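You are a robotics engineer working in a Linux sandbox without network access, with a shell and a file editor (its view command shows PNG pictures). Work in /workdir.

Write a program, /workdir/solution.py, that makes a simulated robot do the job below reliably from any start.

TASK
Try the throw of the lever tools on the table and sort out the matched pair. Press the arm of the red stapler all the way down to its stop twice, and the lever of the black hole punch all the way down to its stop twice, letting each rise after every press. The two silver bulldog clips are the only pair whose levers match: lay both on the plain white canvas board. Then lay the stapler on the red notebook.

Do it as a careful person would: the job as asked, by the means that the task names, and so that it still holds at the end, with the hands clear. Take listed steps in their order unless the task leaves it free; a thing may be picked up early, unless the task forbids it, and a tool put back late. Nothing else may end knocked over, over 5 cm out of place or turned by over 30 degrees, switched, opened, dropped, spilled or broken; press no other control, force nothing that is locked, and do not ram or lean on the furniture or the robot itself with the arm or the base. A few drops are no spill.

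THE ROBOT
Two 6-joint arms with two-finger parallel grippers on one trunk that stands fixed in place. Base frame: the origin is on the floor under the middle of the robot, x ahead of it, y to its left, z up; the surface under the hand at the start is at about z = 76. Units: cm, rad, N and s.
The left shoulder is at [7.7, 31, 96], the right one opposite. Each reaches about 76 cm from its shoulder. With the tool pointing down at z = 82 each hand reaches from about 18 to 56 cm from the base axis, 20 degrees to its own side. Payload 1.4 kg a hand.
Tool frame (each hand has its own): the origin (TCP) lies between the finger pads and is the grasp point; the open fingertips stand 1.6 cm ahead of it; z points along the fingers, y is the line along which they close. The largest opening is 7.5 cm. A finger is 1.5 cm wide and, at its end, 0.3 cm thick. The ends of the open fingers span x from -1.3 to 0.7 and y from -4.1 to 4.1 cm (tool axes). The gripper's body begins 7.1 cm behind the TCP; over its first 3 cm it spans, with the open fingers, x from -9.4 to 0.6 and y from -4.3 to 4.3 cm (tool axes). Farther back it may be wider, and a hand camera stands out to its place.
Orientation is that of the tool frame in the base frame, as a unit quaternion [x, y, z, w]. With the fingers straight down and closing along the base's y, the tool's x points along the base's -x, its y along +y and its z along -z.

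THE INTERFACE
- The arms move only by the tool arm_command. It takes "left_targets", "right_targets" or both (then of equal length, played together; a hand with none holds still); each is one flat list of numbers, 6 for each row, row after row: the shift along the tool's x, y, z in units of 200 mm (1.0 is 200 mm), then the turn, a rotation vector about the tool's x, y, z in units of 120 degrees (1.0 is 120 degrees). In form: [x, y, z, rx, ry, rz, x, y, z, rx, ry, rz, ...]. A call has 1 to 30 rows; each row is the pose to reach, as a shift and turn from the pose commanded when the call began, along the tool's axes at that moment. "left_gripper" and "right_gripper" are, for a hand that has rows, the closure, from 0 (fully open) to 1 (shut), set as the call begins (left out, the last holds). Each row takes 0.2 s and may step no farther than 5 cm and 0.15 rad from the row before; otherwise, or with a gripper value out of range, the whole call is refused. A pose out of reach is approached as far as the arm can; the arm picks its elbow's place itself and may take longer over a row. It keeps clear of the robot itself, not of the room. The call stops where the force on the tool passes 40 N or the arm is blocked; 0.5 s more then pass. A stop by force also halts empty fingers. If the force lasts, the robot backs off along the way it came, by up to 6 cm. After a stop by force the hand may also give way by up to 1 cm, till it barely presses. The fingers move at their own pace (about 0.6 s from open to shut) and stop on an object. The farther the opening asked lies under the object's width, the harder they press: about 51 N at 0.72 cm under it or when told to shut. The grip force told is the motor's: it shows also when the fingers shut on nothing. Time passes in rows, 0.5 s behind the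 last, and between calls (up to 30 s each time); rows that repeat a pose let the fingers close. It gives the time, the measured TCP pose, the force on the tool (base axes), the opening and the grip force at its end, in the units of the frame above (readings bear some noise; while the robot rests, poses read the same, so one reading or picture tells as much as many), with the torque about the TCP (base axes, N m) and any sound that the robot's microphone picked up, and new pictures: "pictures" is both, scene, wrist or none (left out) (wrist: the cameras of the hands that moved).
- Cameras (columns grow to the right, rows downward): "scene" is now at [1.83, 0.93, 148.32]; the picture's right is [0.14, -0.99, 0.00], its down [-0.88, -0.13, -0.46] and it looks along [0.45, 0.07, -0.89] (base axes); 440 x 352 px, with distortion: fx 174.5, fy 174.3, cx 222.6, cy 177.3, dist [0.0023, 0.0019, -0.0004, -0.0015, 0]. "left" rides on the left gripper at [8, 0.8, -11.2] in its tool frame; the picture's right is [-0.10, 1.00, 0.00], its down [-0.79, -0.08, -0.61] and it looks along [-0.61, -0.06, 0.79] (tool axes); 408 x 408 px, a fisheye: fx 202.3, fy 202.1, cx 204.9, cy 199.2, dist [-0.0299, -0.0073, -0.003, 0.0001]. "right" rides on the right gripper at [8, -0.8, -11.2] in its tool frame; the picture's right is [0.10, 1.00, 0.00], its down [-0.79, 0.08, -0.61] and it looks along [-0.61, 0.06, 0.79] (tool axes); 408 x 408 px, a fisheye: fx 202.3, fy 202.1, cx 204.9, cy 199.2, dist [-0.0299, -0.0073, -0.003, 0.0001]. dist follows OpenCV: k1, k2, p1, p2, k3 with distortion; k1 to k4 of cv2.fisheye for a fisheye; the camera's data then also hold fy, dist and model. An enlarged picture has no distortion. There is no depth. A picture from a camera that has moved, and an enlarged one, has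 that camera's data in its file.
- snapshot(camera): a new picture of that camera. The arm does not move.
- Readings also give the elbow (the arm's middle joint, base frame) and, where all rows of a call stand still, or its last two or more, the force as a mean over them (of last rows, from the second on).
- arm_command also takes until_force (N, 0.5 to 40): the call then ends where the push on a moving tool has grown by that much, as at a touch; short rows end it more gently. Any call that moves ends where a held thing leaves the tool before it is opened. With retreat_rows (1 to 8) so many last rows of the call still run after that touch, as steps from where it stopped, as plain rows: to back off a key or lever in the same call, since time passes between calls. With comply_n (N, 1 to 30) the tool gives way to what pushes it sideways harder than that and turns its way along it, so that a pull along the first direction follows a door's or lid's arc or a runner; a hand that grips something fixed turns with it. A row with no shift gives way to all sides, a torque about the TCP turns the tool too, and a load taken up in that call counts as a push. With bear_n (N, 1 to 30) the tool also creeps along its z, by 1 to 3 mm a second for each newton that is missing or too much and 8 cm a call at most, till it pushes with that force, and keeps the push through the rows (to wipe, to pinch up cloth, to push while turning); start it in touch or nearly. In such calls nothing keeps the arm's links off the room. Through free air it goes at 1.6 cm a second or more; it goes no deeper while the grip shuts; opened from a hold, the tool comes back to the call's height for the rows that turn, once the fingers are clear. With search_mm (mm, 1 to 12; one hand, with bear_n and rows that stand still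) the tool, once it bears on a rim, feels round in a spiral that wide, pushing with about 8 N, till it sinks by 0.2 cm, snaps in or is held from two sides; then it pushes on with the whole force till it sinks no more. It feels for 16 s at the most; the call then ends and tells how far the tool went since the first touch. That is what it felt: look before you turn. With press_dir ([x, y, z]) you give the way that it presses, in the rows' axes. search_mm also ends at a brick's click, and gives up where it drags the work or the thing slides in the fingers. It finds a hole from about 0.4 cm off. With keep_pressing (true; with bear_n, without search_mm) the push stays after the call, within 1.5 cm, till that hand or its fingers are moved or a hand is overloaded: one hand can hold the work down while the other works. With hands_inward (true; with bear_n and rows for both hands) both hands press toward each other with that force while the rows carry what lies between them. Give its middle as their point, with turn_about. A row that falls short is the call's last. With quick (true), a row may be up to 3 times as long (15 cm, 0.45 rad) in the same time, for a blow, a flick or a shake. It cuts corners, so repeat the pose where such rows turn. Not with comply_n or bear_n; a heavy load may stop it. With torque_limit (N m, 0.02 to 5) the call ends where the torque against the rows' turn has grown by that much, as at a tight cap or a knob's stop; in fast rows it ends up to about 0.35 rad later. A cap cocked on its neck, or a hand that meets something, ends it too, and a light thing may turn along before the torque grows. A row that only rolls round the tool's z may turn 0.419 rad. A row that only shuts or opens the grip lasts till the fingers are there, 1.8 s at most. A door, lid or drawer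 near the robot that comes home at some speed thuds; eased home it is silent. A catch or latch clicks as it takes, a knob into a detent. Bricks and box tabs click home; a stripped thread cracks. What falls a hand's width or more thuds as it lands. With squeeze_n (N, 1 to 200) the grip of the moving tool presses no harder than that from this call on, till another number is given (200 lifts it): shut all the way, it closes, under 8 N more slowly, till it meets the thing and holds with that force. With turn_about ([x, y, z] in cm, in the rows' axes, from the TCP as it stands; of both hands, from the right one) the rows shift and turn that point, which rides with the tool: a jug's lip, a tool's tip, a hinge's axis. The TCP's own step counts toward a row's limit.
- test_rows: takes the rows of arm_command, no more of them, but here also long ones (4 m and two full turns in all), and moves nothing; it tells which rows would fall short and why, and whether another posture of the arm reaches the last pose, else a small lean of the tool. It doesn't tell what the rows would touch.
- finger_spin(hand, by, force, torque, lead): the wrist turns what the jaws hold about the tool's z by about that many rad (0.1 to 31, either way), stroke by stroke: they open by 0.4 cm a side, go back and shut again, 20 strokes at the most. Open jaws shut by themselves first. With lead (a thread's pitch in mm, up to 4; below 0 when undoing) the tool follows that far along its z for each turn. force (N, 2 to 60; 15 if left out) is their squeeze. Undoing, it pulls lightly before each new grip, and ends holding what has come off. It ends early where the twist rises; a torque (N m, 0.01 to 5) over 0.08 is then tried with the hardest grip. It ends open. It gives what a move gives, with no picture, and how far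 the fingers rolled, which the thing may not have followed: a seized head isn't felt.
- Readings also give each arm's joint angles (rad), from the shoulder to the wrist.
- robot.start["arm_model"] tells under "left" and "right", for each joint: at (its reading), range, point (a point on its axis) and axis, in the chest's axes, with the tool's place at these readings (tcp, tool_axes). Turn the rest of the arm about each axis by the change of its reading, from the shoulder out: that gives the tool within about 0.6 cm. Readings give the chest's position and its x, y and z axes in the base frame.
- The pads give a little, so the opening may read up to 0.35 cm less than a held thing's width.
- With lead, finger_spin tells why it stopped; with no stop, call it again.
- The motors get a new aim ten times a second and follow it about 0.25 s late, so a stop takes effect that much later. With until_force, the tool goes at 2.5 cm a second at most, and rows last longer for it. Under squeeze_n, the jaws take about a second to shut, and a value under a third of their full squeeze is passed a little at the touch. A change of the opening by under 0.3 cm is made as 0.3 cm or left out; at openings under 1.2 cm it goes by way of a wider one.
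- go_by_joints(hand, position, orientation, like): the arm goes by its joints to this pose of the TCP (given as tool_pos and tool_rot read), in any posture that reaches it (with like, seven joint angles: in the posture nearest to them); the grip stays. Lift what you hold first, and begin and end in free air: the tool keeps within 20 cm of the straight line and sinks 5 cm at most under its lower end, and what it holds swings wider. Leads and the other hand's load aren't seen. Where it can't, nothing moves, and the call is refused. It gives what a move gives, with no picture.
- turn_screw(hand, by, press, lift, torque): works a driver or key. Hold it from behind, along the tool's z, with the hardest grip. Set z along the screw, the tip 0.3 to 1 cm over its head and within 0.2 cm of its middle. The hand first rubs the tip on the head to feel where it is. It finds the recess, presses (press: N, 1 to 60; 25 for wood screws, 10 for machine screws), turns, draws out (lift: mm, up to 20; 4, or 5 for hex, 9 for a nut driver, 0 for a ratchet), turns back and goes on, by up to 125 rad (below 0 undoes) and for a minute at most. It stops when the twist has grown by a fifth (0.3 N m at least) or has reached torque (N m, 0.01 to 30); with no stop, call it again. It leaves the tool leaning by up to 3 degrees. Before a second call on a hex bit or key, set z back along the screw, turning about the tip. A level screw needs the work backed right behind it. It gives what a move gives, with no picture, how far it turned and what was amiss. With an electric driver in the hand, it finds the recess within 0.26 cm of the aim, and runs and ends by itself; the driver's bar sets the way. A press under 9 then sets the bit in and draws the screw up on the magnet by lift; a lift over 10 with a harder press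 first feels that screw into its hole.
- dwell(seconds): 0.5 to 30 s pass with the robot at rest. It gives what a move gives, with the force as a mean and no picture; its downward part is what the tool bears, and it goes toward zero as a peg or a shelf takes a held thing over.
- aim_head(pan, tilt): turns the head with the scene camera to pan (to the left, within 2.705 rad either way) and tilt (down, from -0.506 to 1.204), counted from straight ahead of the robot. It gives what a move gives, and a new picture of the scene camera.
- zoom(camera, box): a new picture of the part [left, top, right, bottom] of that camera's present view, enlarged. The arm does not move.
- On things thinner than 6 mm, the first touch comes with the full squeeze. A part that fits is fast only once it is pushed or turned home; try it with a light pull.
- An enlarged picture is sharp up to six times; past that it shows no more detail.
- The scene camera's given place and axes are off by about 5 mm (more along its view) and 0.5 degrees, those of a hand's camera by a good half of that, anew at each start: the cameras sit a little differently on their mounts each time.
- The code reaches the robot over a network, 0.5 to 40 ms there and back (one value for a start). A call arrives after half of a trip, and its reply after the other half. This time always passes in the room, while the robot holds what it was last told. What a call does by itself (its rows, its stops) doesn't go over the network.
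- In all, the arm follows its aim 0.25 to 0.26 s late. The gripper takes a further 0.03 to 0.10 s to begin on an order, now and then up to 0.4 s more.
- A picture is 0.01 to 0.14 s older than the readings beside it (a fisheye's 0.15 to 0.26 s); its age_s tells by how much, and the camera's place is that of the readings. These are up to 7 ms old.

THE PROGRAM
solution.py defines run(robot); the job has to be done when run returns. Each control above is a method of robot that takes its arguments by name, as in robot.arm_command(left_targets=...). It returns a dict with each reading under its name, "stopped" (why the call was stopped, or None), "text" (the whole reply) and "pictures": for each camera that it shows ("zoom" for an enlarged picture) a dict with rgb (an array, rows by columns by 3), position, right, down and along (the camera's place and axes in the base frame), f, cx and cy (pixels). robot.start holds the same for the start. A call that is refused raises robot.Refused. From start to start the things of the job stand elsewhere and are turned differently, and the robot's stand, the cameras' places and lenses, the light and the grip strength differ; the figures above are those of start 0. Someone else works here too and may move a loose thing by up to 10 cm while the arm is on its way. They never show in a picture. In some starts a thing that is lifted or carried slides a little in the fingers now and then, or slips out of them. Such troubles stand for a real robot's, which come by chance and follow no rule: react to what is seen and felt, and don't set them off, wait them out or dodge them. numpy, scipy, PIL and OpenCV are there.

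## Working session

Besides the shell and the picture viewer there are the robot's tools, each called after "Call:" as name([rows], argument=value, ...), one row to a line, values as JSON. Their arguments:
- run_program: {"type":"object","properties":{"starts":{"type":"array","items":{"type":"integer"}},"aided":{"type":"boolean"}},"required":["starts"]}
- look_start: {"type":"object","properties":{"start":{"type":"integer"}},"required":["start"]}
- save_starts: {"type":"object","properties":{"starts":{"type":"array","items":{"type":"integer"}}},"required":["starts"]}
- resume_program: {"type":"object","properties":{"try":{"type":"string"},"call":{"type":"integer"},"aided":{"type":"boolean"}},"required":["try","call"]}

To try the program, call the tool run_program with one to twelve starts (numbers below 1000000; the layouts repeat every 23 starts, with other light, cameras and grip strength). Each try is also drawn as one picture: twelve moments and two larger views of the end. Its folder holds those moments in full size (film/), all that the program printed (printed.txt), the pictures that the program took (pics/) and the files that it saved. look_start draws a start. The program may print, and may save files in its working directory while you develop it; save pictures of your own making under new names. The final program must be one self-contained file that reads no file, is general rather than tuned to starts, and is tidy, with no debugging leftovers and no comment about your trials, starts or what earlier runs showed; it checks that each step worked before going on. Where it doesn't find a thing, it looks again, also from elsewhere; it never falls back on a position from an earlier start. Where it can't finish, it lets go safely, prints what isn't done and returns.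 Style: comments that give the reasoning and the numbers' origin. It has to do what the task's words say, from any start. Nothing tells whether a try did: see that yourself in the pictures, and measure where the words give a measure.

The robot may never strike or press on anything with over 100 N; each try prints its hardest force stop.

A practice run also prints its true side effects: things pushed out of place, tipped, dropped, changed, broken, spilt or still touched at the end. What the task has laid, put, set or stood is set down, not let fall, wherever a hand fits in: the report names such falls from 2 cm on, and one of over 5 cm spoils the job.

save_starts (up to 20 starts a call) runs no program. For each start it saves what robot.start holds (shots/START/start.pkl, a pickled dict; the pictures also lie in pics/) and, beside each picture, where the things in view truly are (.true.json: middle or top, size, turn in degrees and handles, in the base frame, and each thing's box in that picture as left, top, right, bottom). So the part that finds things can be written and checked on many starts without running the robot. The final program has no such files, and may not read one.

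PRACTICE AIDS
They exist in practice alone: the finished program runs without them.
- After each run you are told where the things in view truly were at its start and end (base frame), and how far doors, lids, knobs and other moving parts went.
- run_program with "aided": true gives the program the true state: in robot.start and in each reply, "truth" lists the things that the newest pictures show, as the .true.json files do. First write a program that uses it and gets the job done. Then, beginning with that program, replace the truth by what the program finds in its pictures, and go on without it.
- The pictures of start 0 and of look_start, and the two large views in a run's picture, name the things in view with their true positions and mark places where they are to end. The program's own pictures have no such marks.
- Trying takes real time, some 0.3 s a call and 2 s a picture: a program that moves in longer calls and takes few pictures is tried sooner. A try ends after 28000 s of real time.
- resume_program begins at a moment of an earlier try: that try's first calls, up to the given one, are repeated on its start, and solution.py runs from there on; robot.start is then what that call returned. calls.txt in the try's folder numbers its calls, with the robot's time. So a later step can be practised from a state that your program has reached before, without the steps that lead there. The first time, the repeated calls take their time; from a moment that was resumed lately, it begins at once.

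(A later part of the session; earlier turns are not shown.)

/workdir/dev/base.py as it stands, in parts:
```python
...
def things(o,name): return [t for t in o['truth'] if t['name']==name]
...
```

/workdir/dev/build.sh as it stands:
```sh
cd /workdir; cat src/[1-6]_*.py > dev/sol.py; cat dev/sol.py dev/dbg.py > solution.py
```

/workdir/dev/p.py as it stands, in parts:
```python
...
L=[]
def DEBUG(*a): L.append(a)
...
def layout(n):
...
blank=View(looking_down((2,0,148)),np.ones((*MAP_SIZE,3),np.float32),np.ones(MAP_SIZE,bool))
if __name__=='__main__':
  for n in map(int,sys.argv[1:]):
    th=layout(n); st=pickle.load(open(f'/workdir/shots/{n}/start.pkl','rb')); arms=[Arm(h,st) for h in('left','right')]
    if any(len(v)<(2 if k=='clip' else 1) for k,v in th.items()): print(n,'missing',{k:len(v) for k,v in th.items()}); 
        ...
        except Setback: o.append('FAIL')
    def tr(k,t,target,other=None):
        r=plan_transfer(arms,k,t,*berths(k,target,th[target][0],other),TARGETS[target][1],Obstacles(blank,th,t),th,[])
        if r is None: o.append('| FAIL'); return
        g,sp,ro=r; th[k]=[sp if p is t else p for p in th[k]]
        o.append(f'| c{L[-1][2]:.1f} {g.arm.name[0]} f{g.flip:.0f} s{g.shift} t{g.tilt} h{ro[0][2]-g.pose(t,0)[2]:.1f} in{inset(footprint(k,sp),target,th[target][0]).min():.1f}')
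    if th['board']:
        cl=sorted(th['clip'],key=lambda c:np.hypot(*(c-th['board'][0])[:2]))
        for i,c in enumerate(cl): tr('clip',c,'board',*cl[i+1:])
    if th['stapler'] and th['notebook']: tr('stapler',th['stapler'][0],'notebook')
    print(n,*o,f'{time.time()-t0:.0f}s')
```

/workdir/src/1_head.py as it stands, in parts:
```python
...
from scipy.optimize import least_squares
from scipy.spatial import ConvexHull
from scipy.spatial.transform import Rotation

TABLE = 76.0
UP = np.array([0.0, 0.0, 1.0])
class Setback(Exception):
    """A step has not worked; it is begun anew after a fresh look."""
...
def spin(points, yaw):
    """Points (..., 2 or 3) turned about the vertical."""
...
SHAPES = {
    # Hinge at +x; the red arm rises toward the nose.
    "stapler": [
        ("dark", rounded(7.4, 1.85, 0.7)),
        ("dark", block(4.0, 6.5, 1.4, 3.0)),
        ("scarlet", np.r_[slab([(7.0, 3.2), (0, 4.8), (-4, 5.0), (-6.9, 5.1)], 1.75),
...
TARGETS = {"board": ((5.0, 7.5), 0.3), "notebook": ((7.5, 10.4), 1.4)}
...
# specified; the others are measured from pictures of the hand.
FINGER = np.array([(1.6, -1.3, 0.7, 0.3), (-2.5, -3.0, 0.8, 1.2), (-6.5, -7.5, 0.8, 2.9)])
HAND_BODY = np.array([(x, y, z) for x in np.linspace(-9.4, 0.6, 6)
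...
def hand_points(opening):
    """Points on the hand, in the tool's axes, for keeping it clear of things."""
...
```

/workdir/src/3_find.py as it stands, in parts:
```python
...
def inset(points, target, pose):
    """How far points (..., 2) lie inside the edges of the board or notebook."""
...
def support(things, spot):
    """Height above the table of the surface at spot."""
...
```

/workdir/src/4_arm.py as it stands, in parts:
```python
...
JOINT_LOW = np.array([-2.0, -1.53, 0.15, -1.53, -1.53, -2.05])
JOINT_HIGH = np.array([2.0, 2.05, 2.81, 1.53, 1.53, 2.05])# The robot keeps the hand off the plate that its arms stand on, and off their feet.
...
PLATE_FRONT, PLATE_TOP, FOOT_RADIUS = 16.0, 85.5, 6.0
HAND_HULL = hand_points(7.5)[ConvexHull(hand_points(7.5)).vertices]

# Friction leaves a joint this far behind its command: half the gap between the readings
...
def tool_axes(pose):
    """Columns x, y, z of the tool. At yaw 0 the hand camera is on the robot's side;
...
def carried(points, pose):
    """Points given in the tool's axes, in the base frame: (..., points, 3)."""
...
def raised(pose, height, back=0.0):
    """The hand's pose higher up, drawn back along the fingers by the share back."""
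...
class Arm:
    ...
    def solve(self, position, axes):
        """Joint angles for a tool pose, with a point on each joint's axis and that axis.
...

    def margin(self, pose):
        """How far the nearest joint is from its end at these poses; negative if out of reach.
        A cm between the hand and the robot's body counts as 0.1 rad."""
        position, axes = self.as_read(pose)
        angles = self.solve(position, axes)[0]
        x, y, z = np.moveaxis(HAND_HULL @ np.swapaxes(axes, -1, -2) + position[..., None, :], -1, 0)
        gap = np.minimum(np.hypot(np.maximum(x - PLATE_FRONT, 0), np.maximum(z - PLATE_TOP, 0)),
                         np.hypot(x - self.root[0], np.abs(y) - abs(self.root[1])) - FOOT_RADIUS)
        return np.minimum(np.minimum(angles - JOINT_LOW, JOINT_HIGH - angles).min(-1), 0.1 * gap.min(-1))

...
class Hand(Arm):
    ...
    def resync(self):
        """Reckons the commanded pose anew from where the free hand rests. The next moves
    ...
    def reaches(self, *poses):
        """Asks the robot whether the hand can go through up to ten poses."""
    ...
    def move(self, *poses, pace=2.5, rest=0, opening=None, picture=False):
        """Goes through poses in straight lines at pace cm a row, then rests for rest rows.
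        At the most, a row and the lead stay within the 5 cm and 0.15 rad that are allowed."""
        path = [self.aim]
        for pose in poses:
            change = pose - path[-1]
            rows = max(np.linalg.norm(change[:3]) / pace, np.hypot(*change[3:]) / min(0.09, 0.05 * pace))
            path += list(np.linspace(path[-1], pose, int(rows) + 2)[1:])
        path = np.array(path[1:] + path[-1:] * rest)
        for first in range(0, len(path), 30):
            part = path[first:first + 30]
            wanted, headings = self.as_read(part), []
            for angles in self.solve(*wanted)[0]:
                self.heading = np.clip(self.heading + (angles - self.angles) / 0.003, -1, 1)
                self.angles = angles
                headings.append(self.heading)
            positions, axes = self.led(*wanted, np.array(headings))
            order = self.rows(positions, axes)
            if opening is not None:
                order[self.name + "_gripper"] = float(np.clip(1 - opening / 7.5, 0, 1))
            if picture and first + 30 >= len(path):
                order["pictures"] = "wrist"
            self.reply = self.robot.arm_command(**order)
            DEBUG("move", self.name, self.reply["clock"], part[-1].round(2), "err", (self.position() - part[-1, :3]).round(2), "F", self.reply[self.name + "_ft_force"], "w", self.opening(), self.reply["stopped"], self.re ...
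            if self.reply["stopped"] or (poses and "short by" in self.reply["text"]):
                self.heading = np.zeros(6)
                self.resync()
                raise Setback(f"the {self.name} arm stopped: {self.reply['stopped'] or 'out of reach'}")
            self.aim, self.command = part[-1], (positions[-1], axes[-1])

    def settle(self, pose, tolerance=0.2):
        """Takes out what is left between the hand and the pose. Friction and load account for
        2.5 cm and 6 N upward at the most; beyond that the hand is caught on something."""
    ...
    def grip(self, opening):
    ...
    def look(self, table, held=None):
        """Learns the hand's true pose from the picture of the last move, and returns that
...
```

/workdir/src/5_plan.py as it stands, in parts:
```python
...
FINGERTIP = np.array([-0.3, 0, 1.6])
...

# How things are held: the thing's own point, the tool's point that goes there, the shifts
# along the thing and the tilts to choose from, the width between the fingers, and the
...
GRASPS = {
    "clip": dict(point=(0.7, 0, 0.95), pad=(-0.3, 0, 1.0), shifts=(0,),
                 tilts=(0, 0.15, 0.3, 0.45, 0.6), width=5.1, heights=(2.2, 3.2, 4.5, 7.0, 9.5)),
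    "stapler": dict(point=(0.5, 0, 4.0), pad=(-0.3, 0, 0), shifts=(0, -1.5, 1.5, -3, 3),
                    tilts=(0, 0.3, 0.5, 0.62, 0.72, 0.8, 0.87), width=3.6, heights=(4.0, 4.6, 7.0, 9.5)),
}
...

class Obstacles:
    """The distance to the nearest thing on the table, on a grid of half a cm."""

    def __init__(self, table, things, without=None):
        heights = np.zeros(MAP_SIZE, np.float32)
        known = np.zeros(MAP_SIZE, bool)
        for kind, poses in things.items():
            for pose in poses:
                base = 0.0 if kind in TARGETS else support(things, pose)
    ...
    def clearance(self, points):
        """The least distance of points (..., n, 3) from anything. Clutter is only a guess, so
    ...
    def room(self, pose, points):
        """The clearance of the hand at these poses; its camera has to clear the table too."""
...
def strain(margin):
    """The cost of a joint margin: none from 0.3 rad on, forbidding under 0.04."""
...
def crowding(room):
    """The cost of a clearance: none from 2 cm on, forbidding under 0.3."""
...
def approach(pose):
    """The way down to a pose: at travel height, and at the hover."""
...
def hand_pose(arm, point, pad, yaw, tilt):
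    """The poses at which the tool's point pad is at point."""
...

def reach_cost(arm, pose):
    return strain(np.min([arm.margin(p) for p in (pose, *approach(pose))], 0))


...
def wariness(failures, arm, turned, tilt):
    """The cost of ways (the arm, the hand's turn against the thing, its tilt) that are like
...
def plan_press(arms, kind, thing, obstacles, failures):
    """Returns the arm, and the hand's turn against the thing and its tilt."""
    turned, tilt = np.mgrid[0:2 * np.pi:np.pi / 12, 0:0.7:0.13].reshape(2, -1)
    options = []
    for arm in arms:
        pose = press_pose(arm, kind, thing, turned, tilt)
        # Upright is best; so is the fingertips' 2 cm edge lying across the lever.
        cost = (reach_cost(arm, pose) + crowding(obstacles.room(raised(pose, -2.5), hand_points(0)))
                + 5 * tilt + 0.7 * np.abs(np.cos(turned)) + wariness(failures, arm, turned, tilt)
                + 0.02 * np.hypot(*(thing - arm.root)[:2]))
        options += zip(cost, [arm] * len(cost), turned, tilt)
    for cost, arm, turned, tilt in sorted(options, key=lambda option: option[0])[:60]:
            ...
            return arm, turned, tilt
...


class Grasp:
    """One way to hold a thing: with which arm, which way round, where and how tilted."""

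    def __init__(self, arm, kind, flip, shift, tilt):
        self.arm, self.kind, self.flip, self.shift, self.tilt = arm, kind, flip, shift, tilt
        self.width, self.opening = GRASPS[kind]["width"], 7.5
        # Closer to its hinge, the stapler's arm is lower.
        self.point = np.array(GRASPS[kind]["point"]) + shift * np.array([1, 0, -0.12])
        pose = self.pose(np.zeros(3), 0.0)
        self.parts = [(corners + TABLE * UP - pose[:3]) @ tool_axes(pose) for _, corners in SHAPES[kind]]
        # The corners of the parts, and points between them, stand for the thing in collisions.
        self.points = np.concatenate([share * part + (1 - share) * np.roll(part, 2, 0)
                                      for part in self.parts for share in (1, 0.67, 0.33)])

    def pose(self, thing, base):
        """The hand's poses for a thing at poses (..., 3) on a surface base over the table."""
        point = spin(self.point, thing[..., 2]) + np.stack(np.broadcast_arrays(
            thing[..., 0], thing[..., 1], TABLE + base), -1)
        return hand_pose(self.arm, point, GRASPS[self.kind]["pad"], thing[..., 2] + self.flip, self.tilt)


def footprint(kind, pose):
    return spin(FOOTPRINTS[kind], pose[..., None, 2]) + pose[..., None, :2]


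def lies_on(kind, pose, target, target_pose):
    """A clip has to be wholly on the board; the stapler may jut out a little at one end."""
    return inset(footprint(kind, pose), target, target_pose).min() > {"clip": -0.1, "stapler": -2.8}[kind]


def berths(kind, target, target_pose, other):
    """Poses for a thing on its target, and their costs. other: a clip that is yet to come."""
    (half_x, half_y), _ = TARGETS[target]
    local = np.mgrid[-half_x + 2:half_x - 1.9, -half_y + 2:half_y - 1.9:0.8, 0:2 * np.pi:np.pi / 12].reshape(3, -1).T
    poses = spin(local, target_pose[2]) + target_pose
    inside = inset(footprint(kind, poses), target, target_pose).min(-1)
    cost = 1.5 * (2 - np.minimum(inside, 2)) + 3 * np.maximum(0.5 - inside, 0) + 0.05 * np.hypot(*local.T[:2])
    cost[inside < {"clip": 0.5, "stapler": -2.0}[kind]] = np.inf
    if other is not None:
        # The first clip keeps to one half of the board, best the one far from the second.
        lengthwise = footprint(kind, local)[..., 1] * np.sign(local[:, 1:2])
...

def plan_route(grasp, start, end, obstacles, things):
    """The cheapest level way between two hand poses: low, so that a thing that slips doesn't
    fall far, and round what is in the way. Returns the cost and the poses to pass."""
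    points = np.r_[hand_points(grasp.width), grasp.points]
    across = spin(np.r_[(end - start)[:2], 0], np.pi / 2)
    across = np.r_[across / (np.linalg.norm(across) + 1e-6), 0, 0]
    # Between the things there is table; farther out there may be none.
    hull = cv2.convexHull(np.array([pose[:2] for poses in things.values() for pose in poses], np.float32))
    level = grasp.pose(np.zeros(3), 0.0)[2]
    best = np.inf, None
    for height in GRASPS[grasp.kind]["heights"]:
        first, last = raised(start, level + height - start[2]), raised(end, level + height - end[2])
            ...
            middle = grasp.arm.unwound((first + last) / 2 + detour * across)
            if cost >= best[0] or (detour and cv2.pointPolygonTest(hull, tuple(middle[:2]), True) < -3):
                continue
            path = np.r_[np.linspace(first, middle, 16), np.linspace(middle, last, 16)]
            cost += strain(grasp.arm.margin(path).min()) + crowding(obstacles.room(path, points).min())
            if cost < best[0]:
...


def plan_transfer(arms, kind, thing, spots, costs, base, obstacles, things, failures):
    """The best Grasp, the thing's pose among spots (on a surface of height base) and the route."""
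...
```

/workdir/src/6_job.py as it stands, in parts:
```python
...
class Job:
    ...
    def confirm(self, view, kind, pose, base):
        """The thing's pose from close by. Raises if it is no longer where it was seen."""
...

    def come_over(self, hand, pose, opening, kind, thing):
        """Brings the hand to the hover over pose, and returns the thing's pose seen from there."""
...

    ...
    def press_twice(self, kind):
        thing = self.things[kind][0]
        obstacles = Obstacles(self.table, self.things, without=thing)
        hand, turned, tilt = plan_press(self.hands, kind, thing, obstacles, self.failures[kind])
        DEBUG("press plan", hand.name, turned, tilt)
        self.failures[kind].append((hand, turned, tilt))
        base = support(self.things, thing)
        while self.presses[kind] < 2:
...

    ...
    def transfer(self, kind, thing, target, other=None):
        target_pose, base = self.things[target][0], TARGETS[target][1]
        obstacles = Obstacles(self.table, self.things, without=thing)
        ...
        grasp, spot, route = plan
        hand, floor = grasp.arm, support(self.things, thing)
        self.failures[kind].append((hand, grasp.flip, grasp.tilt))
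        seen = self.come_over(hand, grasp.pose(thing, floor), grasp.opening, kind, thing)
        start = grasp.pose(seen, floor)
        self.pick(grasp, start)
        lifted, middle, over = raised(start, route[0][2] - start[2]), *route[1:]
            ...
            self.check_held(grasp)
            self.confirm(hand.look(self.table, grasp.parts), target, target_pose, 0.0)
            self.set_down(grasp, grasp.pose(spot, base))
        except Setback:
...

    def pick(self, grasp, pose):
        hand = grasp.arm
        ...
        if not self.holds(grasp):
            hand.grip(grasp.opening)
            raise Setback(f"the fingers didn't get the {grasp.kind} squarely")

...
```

View /workdir/dev/a.png

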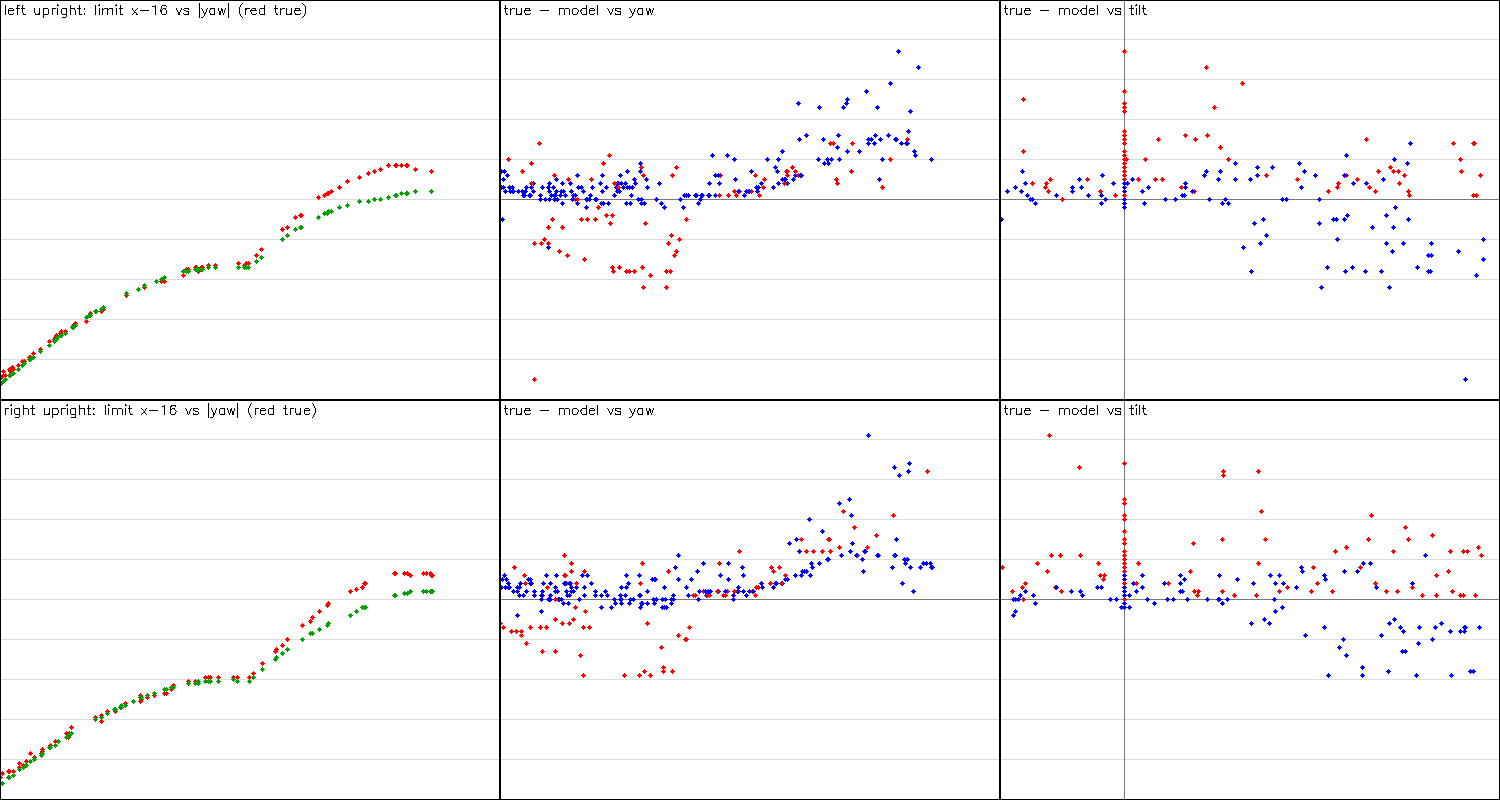

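```bash
cd /workdir; python - <<'E'
p='src/1_head.py'; s=open(p).read()
s=s.replace("(-6.5, -7.5, 0.8, 2.9)])","(-6.5, -8.8, 0.8, 2.9)])").replace("from scipy.spatial import ConvexHull\n","")
open(p,'w').write(s)
p='src/4_arm.py'; s=open(p).read()
s=s.replace("HAND_HULL = hand_points(7.5)[ConvexHull(hand_points(7.5)).vertices]\n","")
s=s.replace("    def margin(self, pose):","    def margin(self, pose, hand):")
s=s.replace('''A cm between the hand and the robot's body counts as 0.1 rad."""''','''A cm between the points of the hand and the robot's body counts as 0.2 rad."""''')
s=s.replace("HAND_HULL @","hand @").replace("0.1 * gap.min(-1))","0.2 * gap.min(-1))")
s=s.replace('''            if self.reply["stopped"] or (poses and "short by" in self.reply["text"]):
                self.heading = np.zeros(6)
                self.resync()
                raise Setback(f"the {self.name} arm stopped: {self.reply['stopped'] or 'out of reach'}")
''','''            if self.reply["stopped"] or (poses and "short by" in self.reply["text"]):
                self.heading = np.zeros(6)
                self.resync()
                # To end a few mm short at the limit of reach does no harm.
                if not self.reply["stopped"] and np.linalg.norm((self.aim - path[-1]) * (1, 1, 1, 10, 10)) < 0.8:
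                    return
                raise Setback(f"the {self.name} arm stopped: {self.reply['stopped'] or 'out of reach'}")
''')
open(p,'w').write(s)

p='src/5_plan.py'; s=open(p).read()
a=s.index("# How things are held"); b=s.index("class Obstacles")
s=s[:a]+'''# How things are held: the thing's own point, how far behind the fingertips it sits, the width
# there, the shifts along the thing and the tilts to choose from, and a cost.
HOLDS = [
    # A clip by its two ends, which leaves its lever alone.
    dict(kind="clip", point=(0.7, 0, 0.95), depth=0.6, width=5.1, shifts=(0,),
         tilts=(0, -0.2, 0.15, 0.3, 0.45, 0.6), cost=0),
    # Where there is no room for that, by the ring of the handle that stands up.
    dict(kind="clip", point=(-0.6, 0, 2.85), depth=0.7, width=1.7, shifts=(0,), tilts=(0, 0.2, 0.4), cost=5),
    # The stapler by the sides of its arm: so the camera has room when the hand tilts to reach far.
    dict(kind="stapler", point=(0.5, 0, 4.0), depth=1.6, width=3.6, shifts=(0, -1.5, 1.5, -3, 3),
         tilts=(0, 0.3, 0.5, 0.62, 0.72, 0.8, 0.87), cost=0),
]
# Heights to carry things at. The lowest clears the board or notebook even if the thing slides
# down in the fingers; one that slips out shouldn't fall more than 5 cm.
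CARRY = {"clip": (2.2, 3.2, 4.5, 7.0, 9.5), "stapler": (4.0, 4.6, 7.0, 9.5)}
# To let go, the fingers open by this much.
RELEASE = 1.6


'''+s[b:]
s=s.replace('''def reach_cost(arm, pose):
    return strain(np.min([arm.margin(p) for p in (pose, *approach(pose))], 0))''','''def reach_cost(arm, pose, hand):
    return strain(np.min([arm.margin(p, hand) for p in (pose, *approach(pose))], 0))''')
s=s.replace("cost = (reach_cost(arm, pose) + crowding","cost = (reach_cost(arm, pose, hand_points(0)) + crowding")
a=s.index("class Grasp:"); b=s.index("def footprint(")
s=s[:a]+'''class Grasp:
    """One way to hold a thing: with which arm, which way round, where and how tilted."""

    def __init__(self, arm, hold, flip, shift, tilt):
        self.arm, self.flip, self.tilt = arm, flip, tilt
        self.kind, self.width = hold["kind"], hold["width"]
        self.cost = hold["cost"] + 2 * tilt ** 2 + 0.5 * abs(shift)
        self.pad = FINGERTIP - hold["depth"] * UP
        # Closer to its hinge, the stapler's arm is lower.
        self.point = np.array(hold["point"]) + shift * np.array([1, 0, -0.12])
        pose = self.pose(np.zeros(3), 0.0)
        self.parts = [(corners + TABLE * UP - pose[:3]) @ tool_axes(pose) for _, corners in SHAPES[self.kind]]
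        # The corners of the parts, and points between them, stand for the thing in collisions.
        self.points = np.concatenate([share * part + (1 - share) * np.roll(part, 2, 0)
                                      for part in self.parts for share in (1, 0.67, 0.33)])

    def pose(self, thing, base):
        """The hand's poses for a thing at poses (..., 3) on a surface base over the table."""
        point = spin(self.point, thing[..., 2]) + np.stack(np.broadcast_arrays(
            thing[..., 0], thing[..., 1], TABLE + base), -1)
        return hand_pose(self.arm, point, self.pad, thing[..., 2] + self.flip, self.tilt)

    def pick_cost(self, pose, obstacles):
        """The cost of taking the thing at these poses of the hand, and the opening to come with.
        Wide open, the fingers forgive most; where room is scarce they come narrower."""
        openings = np.minimum(self.width + np.array([3.9 if self.kind == "stapler" else 2.4, 1.6, 1.0]), 7.5)
        descent = np.linspace(pose, approach(pose)[1], 4)
        costs = np.array([extra + reach_cost(self.arm, pose, hand) + crowding(obstacles.room(descent, hand).min(0))
                          for extra, hand in zip((0, 0.7, 2), map(hand_points, openings))])
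        return self.cost + costs.min(0), openings[costs.argmin(0)]

    def best_berths(self, spots, costs, base, obstacles):
        """The cheapest few places among spots to set the thing down, as (cost, spot)."""
        ends, hand = self.pose(spots, base), hand_points(self.width + RELEASE)
        # The bare geometry sorts out most poses; only the best of the rest get the full check.
        angles = self.arm.solve(ends[:, :3], tool_axes(ends))[0]
        rough = costs + strain(np.minimum(angles - JOINT_LOW, JOINT_HIGH - angles).min(-1) + 0.05)
        few = np.argsort(rough)[:np.isfinite(rough).sum()]
        # The thing's own clearance is taken above the notebook that it is laid on.
        crowded = crowding(obstacles.clearance(carried(self.points, ends[few]) + 2 * UP * (base > 1)))
        order = np.argsort(rough[few] + crowded)[:150]
        few = few[order]
        total = costs[few] + crowded[order] + reach_cost(self.arm, ends[few], hand) + crowding(
            obstacles.room(ends[few], hand))
        return [(total[i], spots[few[i]]) for i in np.argsort(total)[:12:2] if np.isfinite(total[i])]


def all_grasps(arms, kind):
    return [Grasp(arm, hold, flip, shift, tilt) for hold in HOLDS if hold["kind"] == kind for arm in arms
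            for flip in (0, np.pi) for shift in hold["shifts"] for tilt in hold["tilts"]]


'''+s[b:]
s=s.replace('''    points = np.r_[hand_points(grasp.width), grasp.points]
''','''    hand = hand_points(grasp.width)
    points = np.r_[hand, grasp.points]
''')
s=s.replace('''    # Between the things there is table; farther out there may be none.
    hull = cv2.convexHull(np.array([pose[:2] for poses in things.values() for pose in poses], np.float32))
''','')
s=s.replace('for height in GRASPS[grasp.kind]["heights"]:','for height in CARRY[grasp.kind]:')
s=s.replace("(detour and cv2.pointPolygonTest(hull, tuple(middle[:2]), True) < -3)","(detour and not among(things, middle))")
s=s.replace("grasp.arm.margin(path)","grasp.arm.margin(path, hand)")
s=s.replace('''def plan_route(''','''def among(things, spot):
    """Between the things of the job the table is bare; farther out there is clutter, or no table."""
    hull = cv2.convexHull(np.array([pose[:2] for poses in things.values() for pose in poses], np.float32))
    return cv2.pointPolygonTest(hull, tuple(spot[:2]), True) > -3


def plan_route(''')
a=s.index("def plan_transfer(")
s=s[:a]+'''def plan_transfer(grasps, thing, spots, costs, base, obstacles, things, failures):
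    """The best way to bring a thing to one of spots, on a surface of height base. Returns its
    cost and (grasp, opening, spot, route), which is None if there is no way."""
    options, floor = [], support(things, thing)
    for grasp in grasps:
        start = grasp.pose(thing, floor)
        cost, opening = grasp.pick_cost(start, obstacles)
        if np.isfinite(cost):
            cost += wariness(failures, grasp.arm, grasp.flip, grasp.tilt)
            turning = 0.15 * np.abs(grasp.pose(spots, base)[:, 3] - start[3])
            options += [(cost + extra, grasp, opening, spot)
                        for extra, spot in grasp.best_berths(spots, costs + turning, base, obstacles)]
    plans = []
    for cost, grasp, opening, spot in sorted(options, key=lambda option: option[0])[:60]:
        if len(plans) < 8 or cost < min(plan[0] for plan in plans):
            extra, route = plan_route(grasp, grasp.pose(thing, floor), grasp.pose(spot, base), obstacles, things)
            if route:
                plans.append((cost + extra, (grasp, opening, spot, route)))
    for cost, (grasp, opening, spot, route) in sorted(plans, key=lambda plan: plan[0]):
        start, end = grasp.pose(thing, floor), grasp.pose(spot, base)
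        if grasp.arm.reaches(*approach(start), start, *route, raised(end, -0.5), *approach(end)[::-1]):
            DEBUG("plan", grasp.kind, cost, grasp.arm.name, grasp.width, grasp.flip, grasp.point, grasp.tilt, opening, spot.round(2), np.round(route, 1).tolist())
            return cost, (grasp, opening, spot, route)
    return np.inf, None


def stopovers(grasps, spots, costs, base, obstacles, things):
    """Poses on the bare table where a thing can be put down and taken anew, by the other hand
    or at another tilt, and the cost of going on from each to one of spots."""
    kind = grasps[0].kind
    places = [place for place in np.mgrid[26:60:2.5, -25:26:2.5].reshape(2, -1).T if among(things, place)]
    poses = np.array([(*place, yaw) for place in places for yaw in np.arange(0, 2 * np.pi, np.pi / 6)])
    # Points all over the thing's underside have to keep 1.5 cm from everything.
    underside = np.concatenate([share * footprint(kind, poses) + (1 - share) * poses[:, None, :2]
                                for share in (1, 0.67, 0.33)], 1)
    free = obstacles.clearance(np.insert(underside, 2, TABLE + 0.3, -1)) > 1.5
    free &= (inset(underside, "board", things["board"][0]) < -1.5).all(-1)
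    poses, onward = poses[free], np.full(free.sum(), np.inf)
    finishes = [(grasp.cost + cost, cost, grasp) for grasp in grasps
                for cost, _ in grasp.best_berths(spots, costs, base, obstacles)[:1]]
    for _, cost, grasp in sorted(finishes, key=lambda finish: finish[0])[:8]:
        onward = np.minimum(onward, cost + grasp.pick_cost(grasp.pose(poses, 0.0), obstacles)[0])
    return poses[np.isfinite(onward)], onward[np.isfinite(onward)]


def plan_laying(arms, kind, thing, target, other, obstacles, things, failures):
    """The next move toward laying a thing on its target: (grasp, opening, spot, route)."""
    grasps, base = all_grasps(arms, kind), TARGETS[target][1]
    spots, costs = berths(kind, target, things[target][0], other)
    cost, plan = plan_transfer(grasps, thing, spots, costs, base, obstacles, things, failures)
    # A second pick is worth it only if the direct way is impossible or very tight.
    if cost > 10:
        halfway = stopovers(grasps, spots, costs, base, obstacles, things)
        relay_cost, relay = plan_transfer(grasps, thing, *halfway, 0.0, obstacles, things, failures)
        if relay_cost + 4 < cost:
            plan = relay
    if plan is None:
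        raise Setback(f"no hand can bring the {kind} to the {target}")
    return plan


'''
open(p,'w').write(s)

p='src/6_job.py'; s=open(p).read()
a=s.index("        target_pose, base = self.things[target][0]"); b=s.index("        hand, floor = grasp.arm")
s=s[:a]+'''        obstacles = Obstacles(self.table, self.things, without=thing)
        grasp, opening, spot, route = plan_laying(self.hands, kind, thing, target, other, obstacles,
                                                  self.things, self.failures[kind])
        base = support(self.things, spot)
'''+s[b:]
s=s.replace("grasp.opening, kind, thing)","opening, kind, thing)").replace("self.pick(grasp, start)","self.pick(grasp, start, opening)").replace("def pick(self, grasp, pose):","def pick(self, grasp, pose, opening):").replace("hand.grip(grasp.opening)","hand.grip(opening)")
s=s.replace('''            self.confirm(hand.look(self.table, grasp.parts), target, target_pose, 0.0)
''','''            view = hand.look(self.table, grasp.parts)
            if base:
                self.confirm(view, target, self.things[target][0], 0.0)
''')
open(p,'w').write(s)
p='dev/p.py'; s=open(p).read()
a=s.index("    def tr(k"); b=s.index("    if th['board']")
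s=s[:a]+'''    def tr(k,t,target,other=None):
      for _ in range(3):
        L.clear()
        try: g,op,sp,ro=plan_laying(arms,k,t,target,other,Obstacles(blank,th,t),th,[])
        except Setback: o.append('| FAIL'); return
        th[k]=[sp if p is t else p for p in th[k]]
        o.append(f'| c{"/".join("%.1f"%l[2] for l in L)} {g.arm.name[0]}{"R" if g.width<2 else ""} f{g.flip:.0f} x{g.point[0]} t{g.tilt} o{op:.1f} h{ro[0][2]-g.pose(t,0)[2]:.1f} '+(f'in{inset(footprint(k,sp),target,th[target][0]).min():.1f}' if support(th,sp) else f'RELAY{sp}'))
        t=sp
        if support(th,sp): return
'''+s[b:]
s=s.replace("if __name__=='__main__':\n  for n in map(int,sys.argv[1:]):\n    th=layout(n);","def trial(n,th):\n   ")
s+='''if __name__=='__main__':
    for n in map(int,sys.argv[1:]): trial(n,layout(n))
'''
s=s.replace("print(n,*o,","print(n,*o,flush=True,end=' '); print(")
open(p,'w').write(s)
E
sh dev/build.sh; cd dev; export OMP_NUM_THREADS=1; python p.py $(seq 0 11) > o1.txt & python p.py $(seq 12 22) > o2.txt; wait; cat o1.txt o2.txt
```

```text
0 l0.0 r0.0 | c0.7 l f0 x0.7 t0 o7.5 h2.2 in1.4 | c0.9 r f0 x0.7 t0.15 o7.5 h2.2 in2.0 | c3.1 l f3 x0.5 t0.87 o7.5 h4.0 in2.4 2s
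1 l0.0 r0.0 | c4.4 r f3 x0.7 t0.15 o7.5 h2.2 in2.0 | c8.1 lR f0 x-0.6 t0.2 o4.1 h4.5 in2.2 | c2.0 r f3 x0.5 t0.5 o7.5 h4.0 in2.4 3s
2 l0.0 r0.0 | c0.9 r f3 x0.7 t0.3 o7.5 h2.2 in2.0 | c1.3 l f0 x0.7 t0.3 o7.5 h2.2 in2.2 | c4.5 r f3 x0.5 t0.87 o7.5 h4.6 in1.7 2s
3 l0.0 r0.0 | c0.7 r f3 x0.7 t0 o7.5 h2.2 in2.0 | c1.9 l f0 x0.7 t0.45 o7.5 h3.2 in2.2 | c2.5 r f0 x0.5 t0.72 o7.5 h4.0 in2.4 3s
4 l0.0 r0.0 | c0.9 r f0 x0.7 t0.3 o7.5 h2.2 in2.0 | c1.5 r f3 x0.7 t0.45 o7.5 h2.2 in2.2 | c4.9 r f0 x0.5 t0.72 o7.5 h4.0 in0.5 2s
5 l0.0 r0.5 | c1.2 r f0 x0.7 t0.45 o7.5 h2.2 in2.0 | c1.3 r f0 x0.7 t0.15 o7.5 h2.2 in2.2 | c5.0 l f3 x0.5 t0 o7.5 h4.0 RELAY[41.   10.    3.14] | c5.6 r f3 x3.5 t0.87 o7.5 h4.0 in1.7 5s
6 l0.0 r0.0 | c0.8 l f0 x0.7 t0.15 o7.5 h2.2 in1.4 | c1.1 r f0 x0.7 t0.15 o7.5 h2.2 in2.0 | c3.7 l f3 x0.5 t0.72 o7.5 h4.0 in1.7 2s
7 l0.0 r0.0 | c0.7 l f3 x0.7 t0 o7.5 h2.2 in2.0 | c1.1 l f3 x0.7 t0.15 o7.5 h2.2 in2.4 | c2.4 l f3 x0.5 t0.72 o7.5 h4.0 in2.4 2s
8 l0.0 r0.0 | c0.8 l f3 x0.7 t0 o7.5 h2.2 in1.4 | c0.9 r f3 x0.7 t0 o7.5 h2.2 in2.0 | c2.4 l f0 x0.5 t0.72 o7.5 h4.0 in2.6 2s
9 l0.0 r0.0 | c0.8 l f3 x0.7 t0 o7.5 h2.2 in2.0 | c1.1 r f0 x0.7 t0.3 o7.5 h2.2 in2.4 | c6.8 l f0 x-2.5 t0.87 o7.5 h4.0 in0.5 2s
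10 l0.0 r0.0 | c0.7 l f3 x0.7 t0 o7.5 h2.2 in2.0 | c1.3 r f3 x0.7 t0.15 o7.5 h2.2 in2.2 | c2.3 r f3 x0.5 t0.62 o7.5 h4.0 in2.4 2s
11 l0.0 r0.0 | c7.2 lR f3 x-0.6 t0 o4.1 h2.2 in2.0 | c1.7 r f0 x0.7 t0.15 o7.5 h3.2 in2.5 | c2.9 l f0 x0.5 t0.72 o7.5 h4.6 in2.4 3s
12 l0.0 r0.0 | c0.8 l f3 x0.7 t0 o7.5 h2.2 in2.0 | c3.6 r f3 x0.7 t0.3 o7.5 h3.2 in1.4 | c3.4 l f0 x0.5 t0.87 o7.5 h4.0 in1.7 3s
13 l0.0 r0.0 | c1.1 r f3 x0.7 t0.15 o7.5 h2.2 in2.0 | c1.6 l f0 x0.7 t0.3 o7.5 h3.2 in2.2 | c2.8 r f0 x0.5 t0.72 o7.5 h4.0 in2.2 3s
14 l0.0 r0.0 | c1.3 r f0 x0.7 t0.15 o7.5 h2.2 in2.0 | c1.0 r f3 x0.7 t0 o7.5 h2.2 in2.0 | c7.1 l f0 x-2.5 t0.87 o7.5 h4.0 in0.7 2s
15 l0.0 r0.0 | c1.0 l f3 x0.7 t0.3 o7.5 h2.2 in2.0 | c5.0 r f3 x0.7 t-0.2 o6.1 h4.5 in2.2 | c2.8 r f0 x0.5 t0.8 o7.5 h4.0 in2.6 2s
16 l0.0 r0.0 | c0.7 r f3 x0.7 t0 o7.5 h2.2 in2.0 | c1.6 r f0 x0.7 t0.15 o7.5 h3.2 in2.2 | c6.0 l f0 x-1.0 t0.87 o7.5 h4.0 in0.5 2s
17 l0.0 r0.0 | c0.7 r f3 x0.7 t0 o7.5 h2.2 in2.0 | c1.0 l f3 x0.7 t0.15 o7.5 h2.2 in2.2 | c2.6 l f0 x0.5 t0.72 o7.5 h4.0 in2.4 2s
18 l0.0 r0.0 | c2.9 l f0 x0.7 t0.6 o6.7 h2.2 in2.0 | c1.0 r f3 x0.7 t0.15 o7.5 h2.2 in2.2 | c14.0/6.8 l f3 x0.5 t0 o7.5 h4.0 RELAY[48.5  17.5   1.57] | c6.9 l f3 x3.5 t0.87 o7.5 h4.0 in0.5 6s
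19 l0.0 r0.0 | c0.8 r f3 x0.7 t0.15 o7.5 h2.2 in2.0 | c2.0 r f0 x0.7 t0.3 o7.5 h2.2 in2.2 | c3.4 r f0 x0.5 t0.87 o7.5 h4.6 in2.4 3s
20 l0.0 r0.0 | c0.8 r f0 x0.7 t0 o7.5 h2.2 in2.0 | c4.1 l f0 x0.7 t0.15 o7.5 h4.5 in1.4 | c4.7 l f0 x0.5 t0.8 o7.5 h4.0 in1.1 3s
21 l0.0 r0.0 | c1.0 l f0 x0.7 t0 o7.5 h2.2 in2.0 | c2.3 l f3 x0.7 t0.45 o7.5 h2.2 in1.4 | c2.7 l f0 x0.5 t0.8 o7.5 h4.0 in2.4 2s
22 l0.0 r0.0 | c0.7 r f3 x0.7 t0 o7.5 h2.2 in2.0 | c4.7 r f3 x0.7 t0.15 o7.5 h2.2 in2.0 | c2.3 l f3 x0.5 t0.5 o7.5 h4.0 in2.3 2s
```

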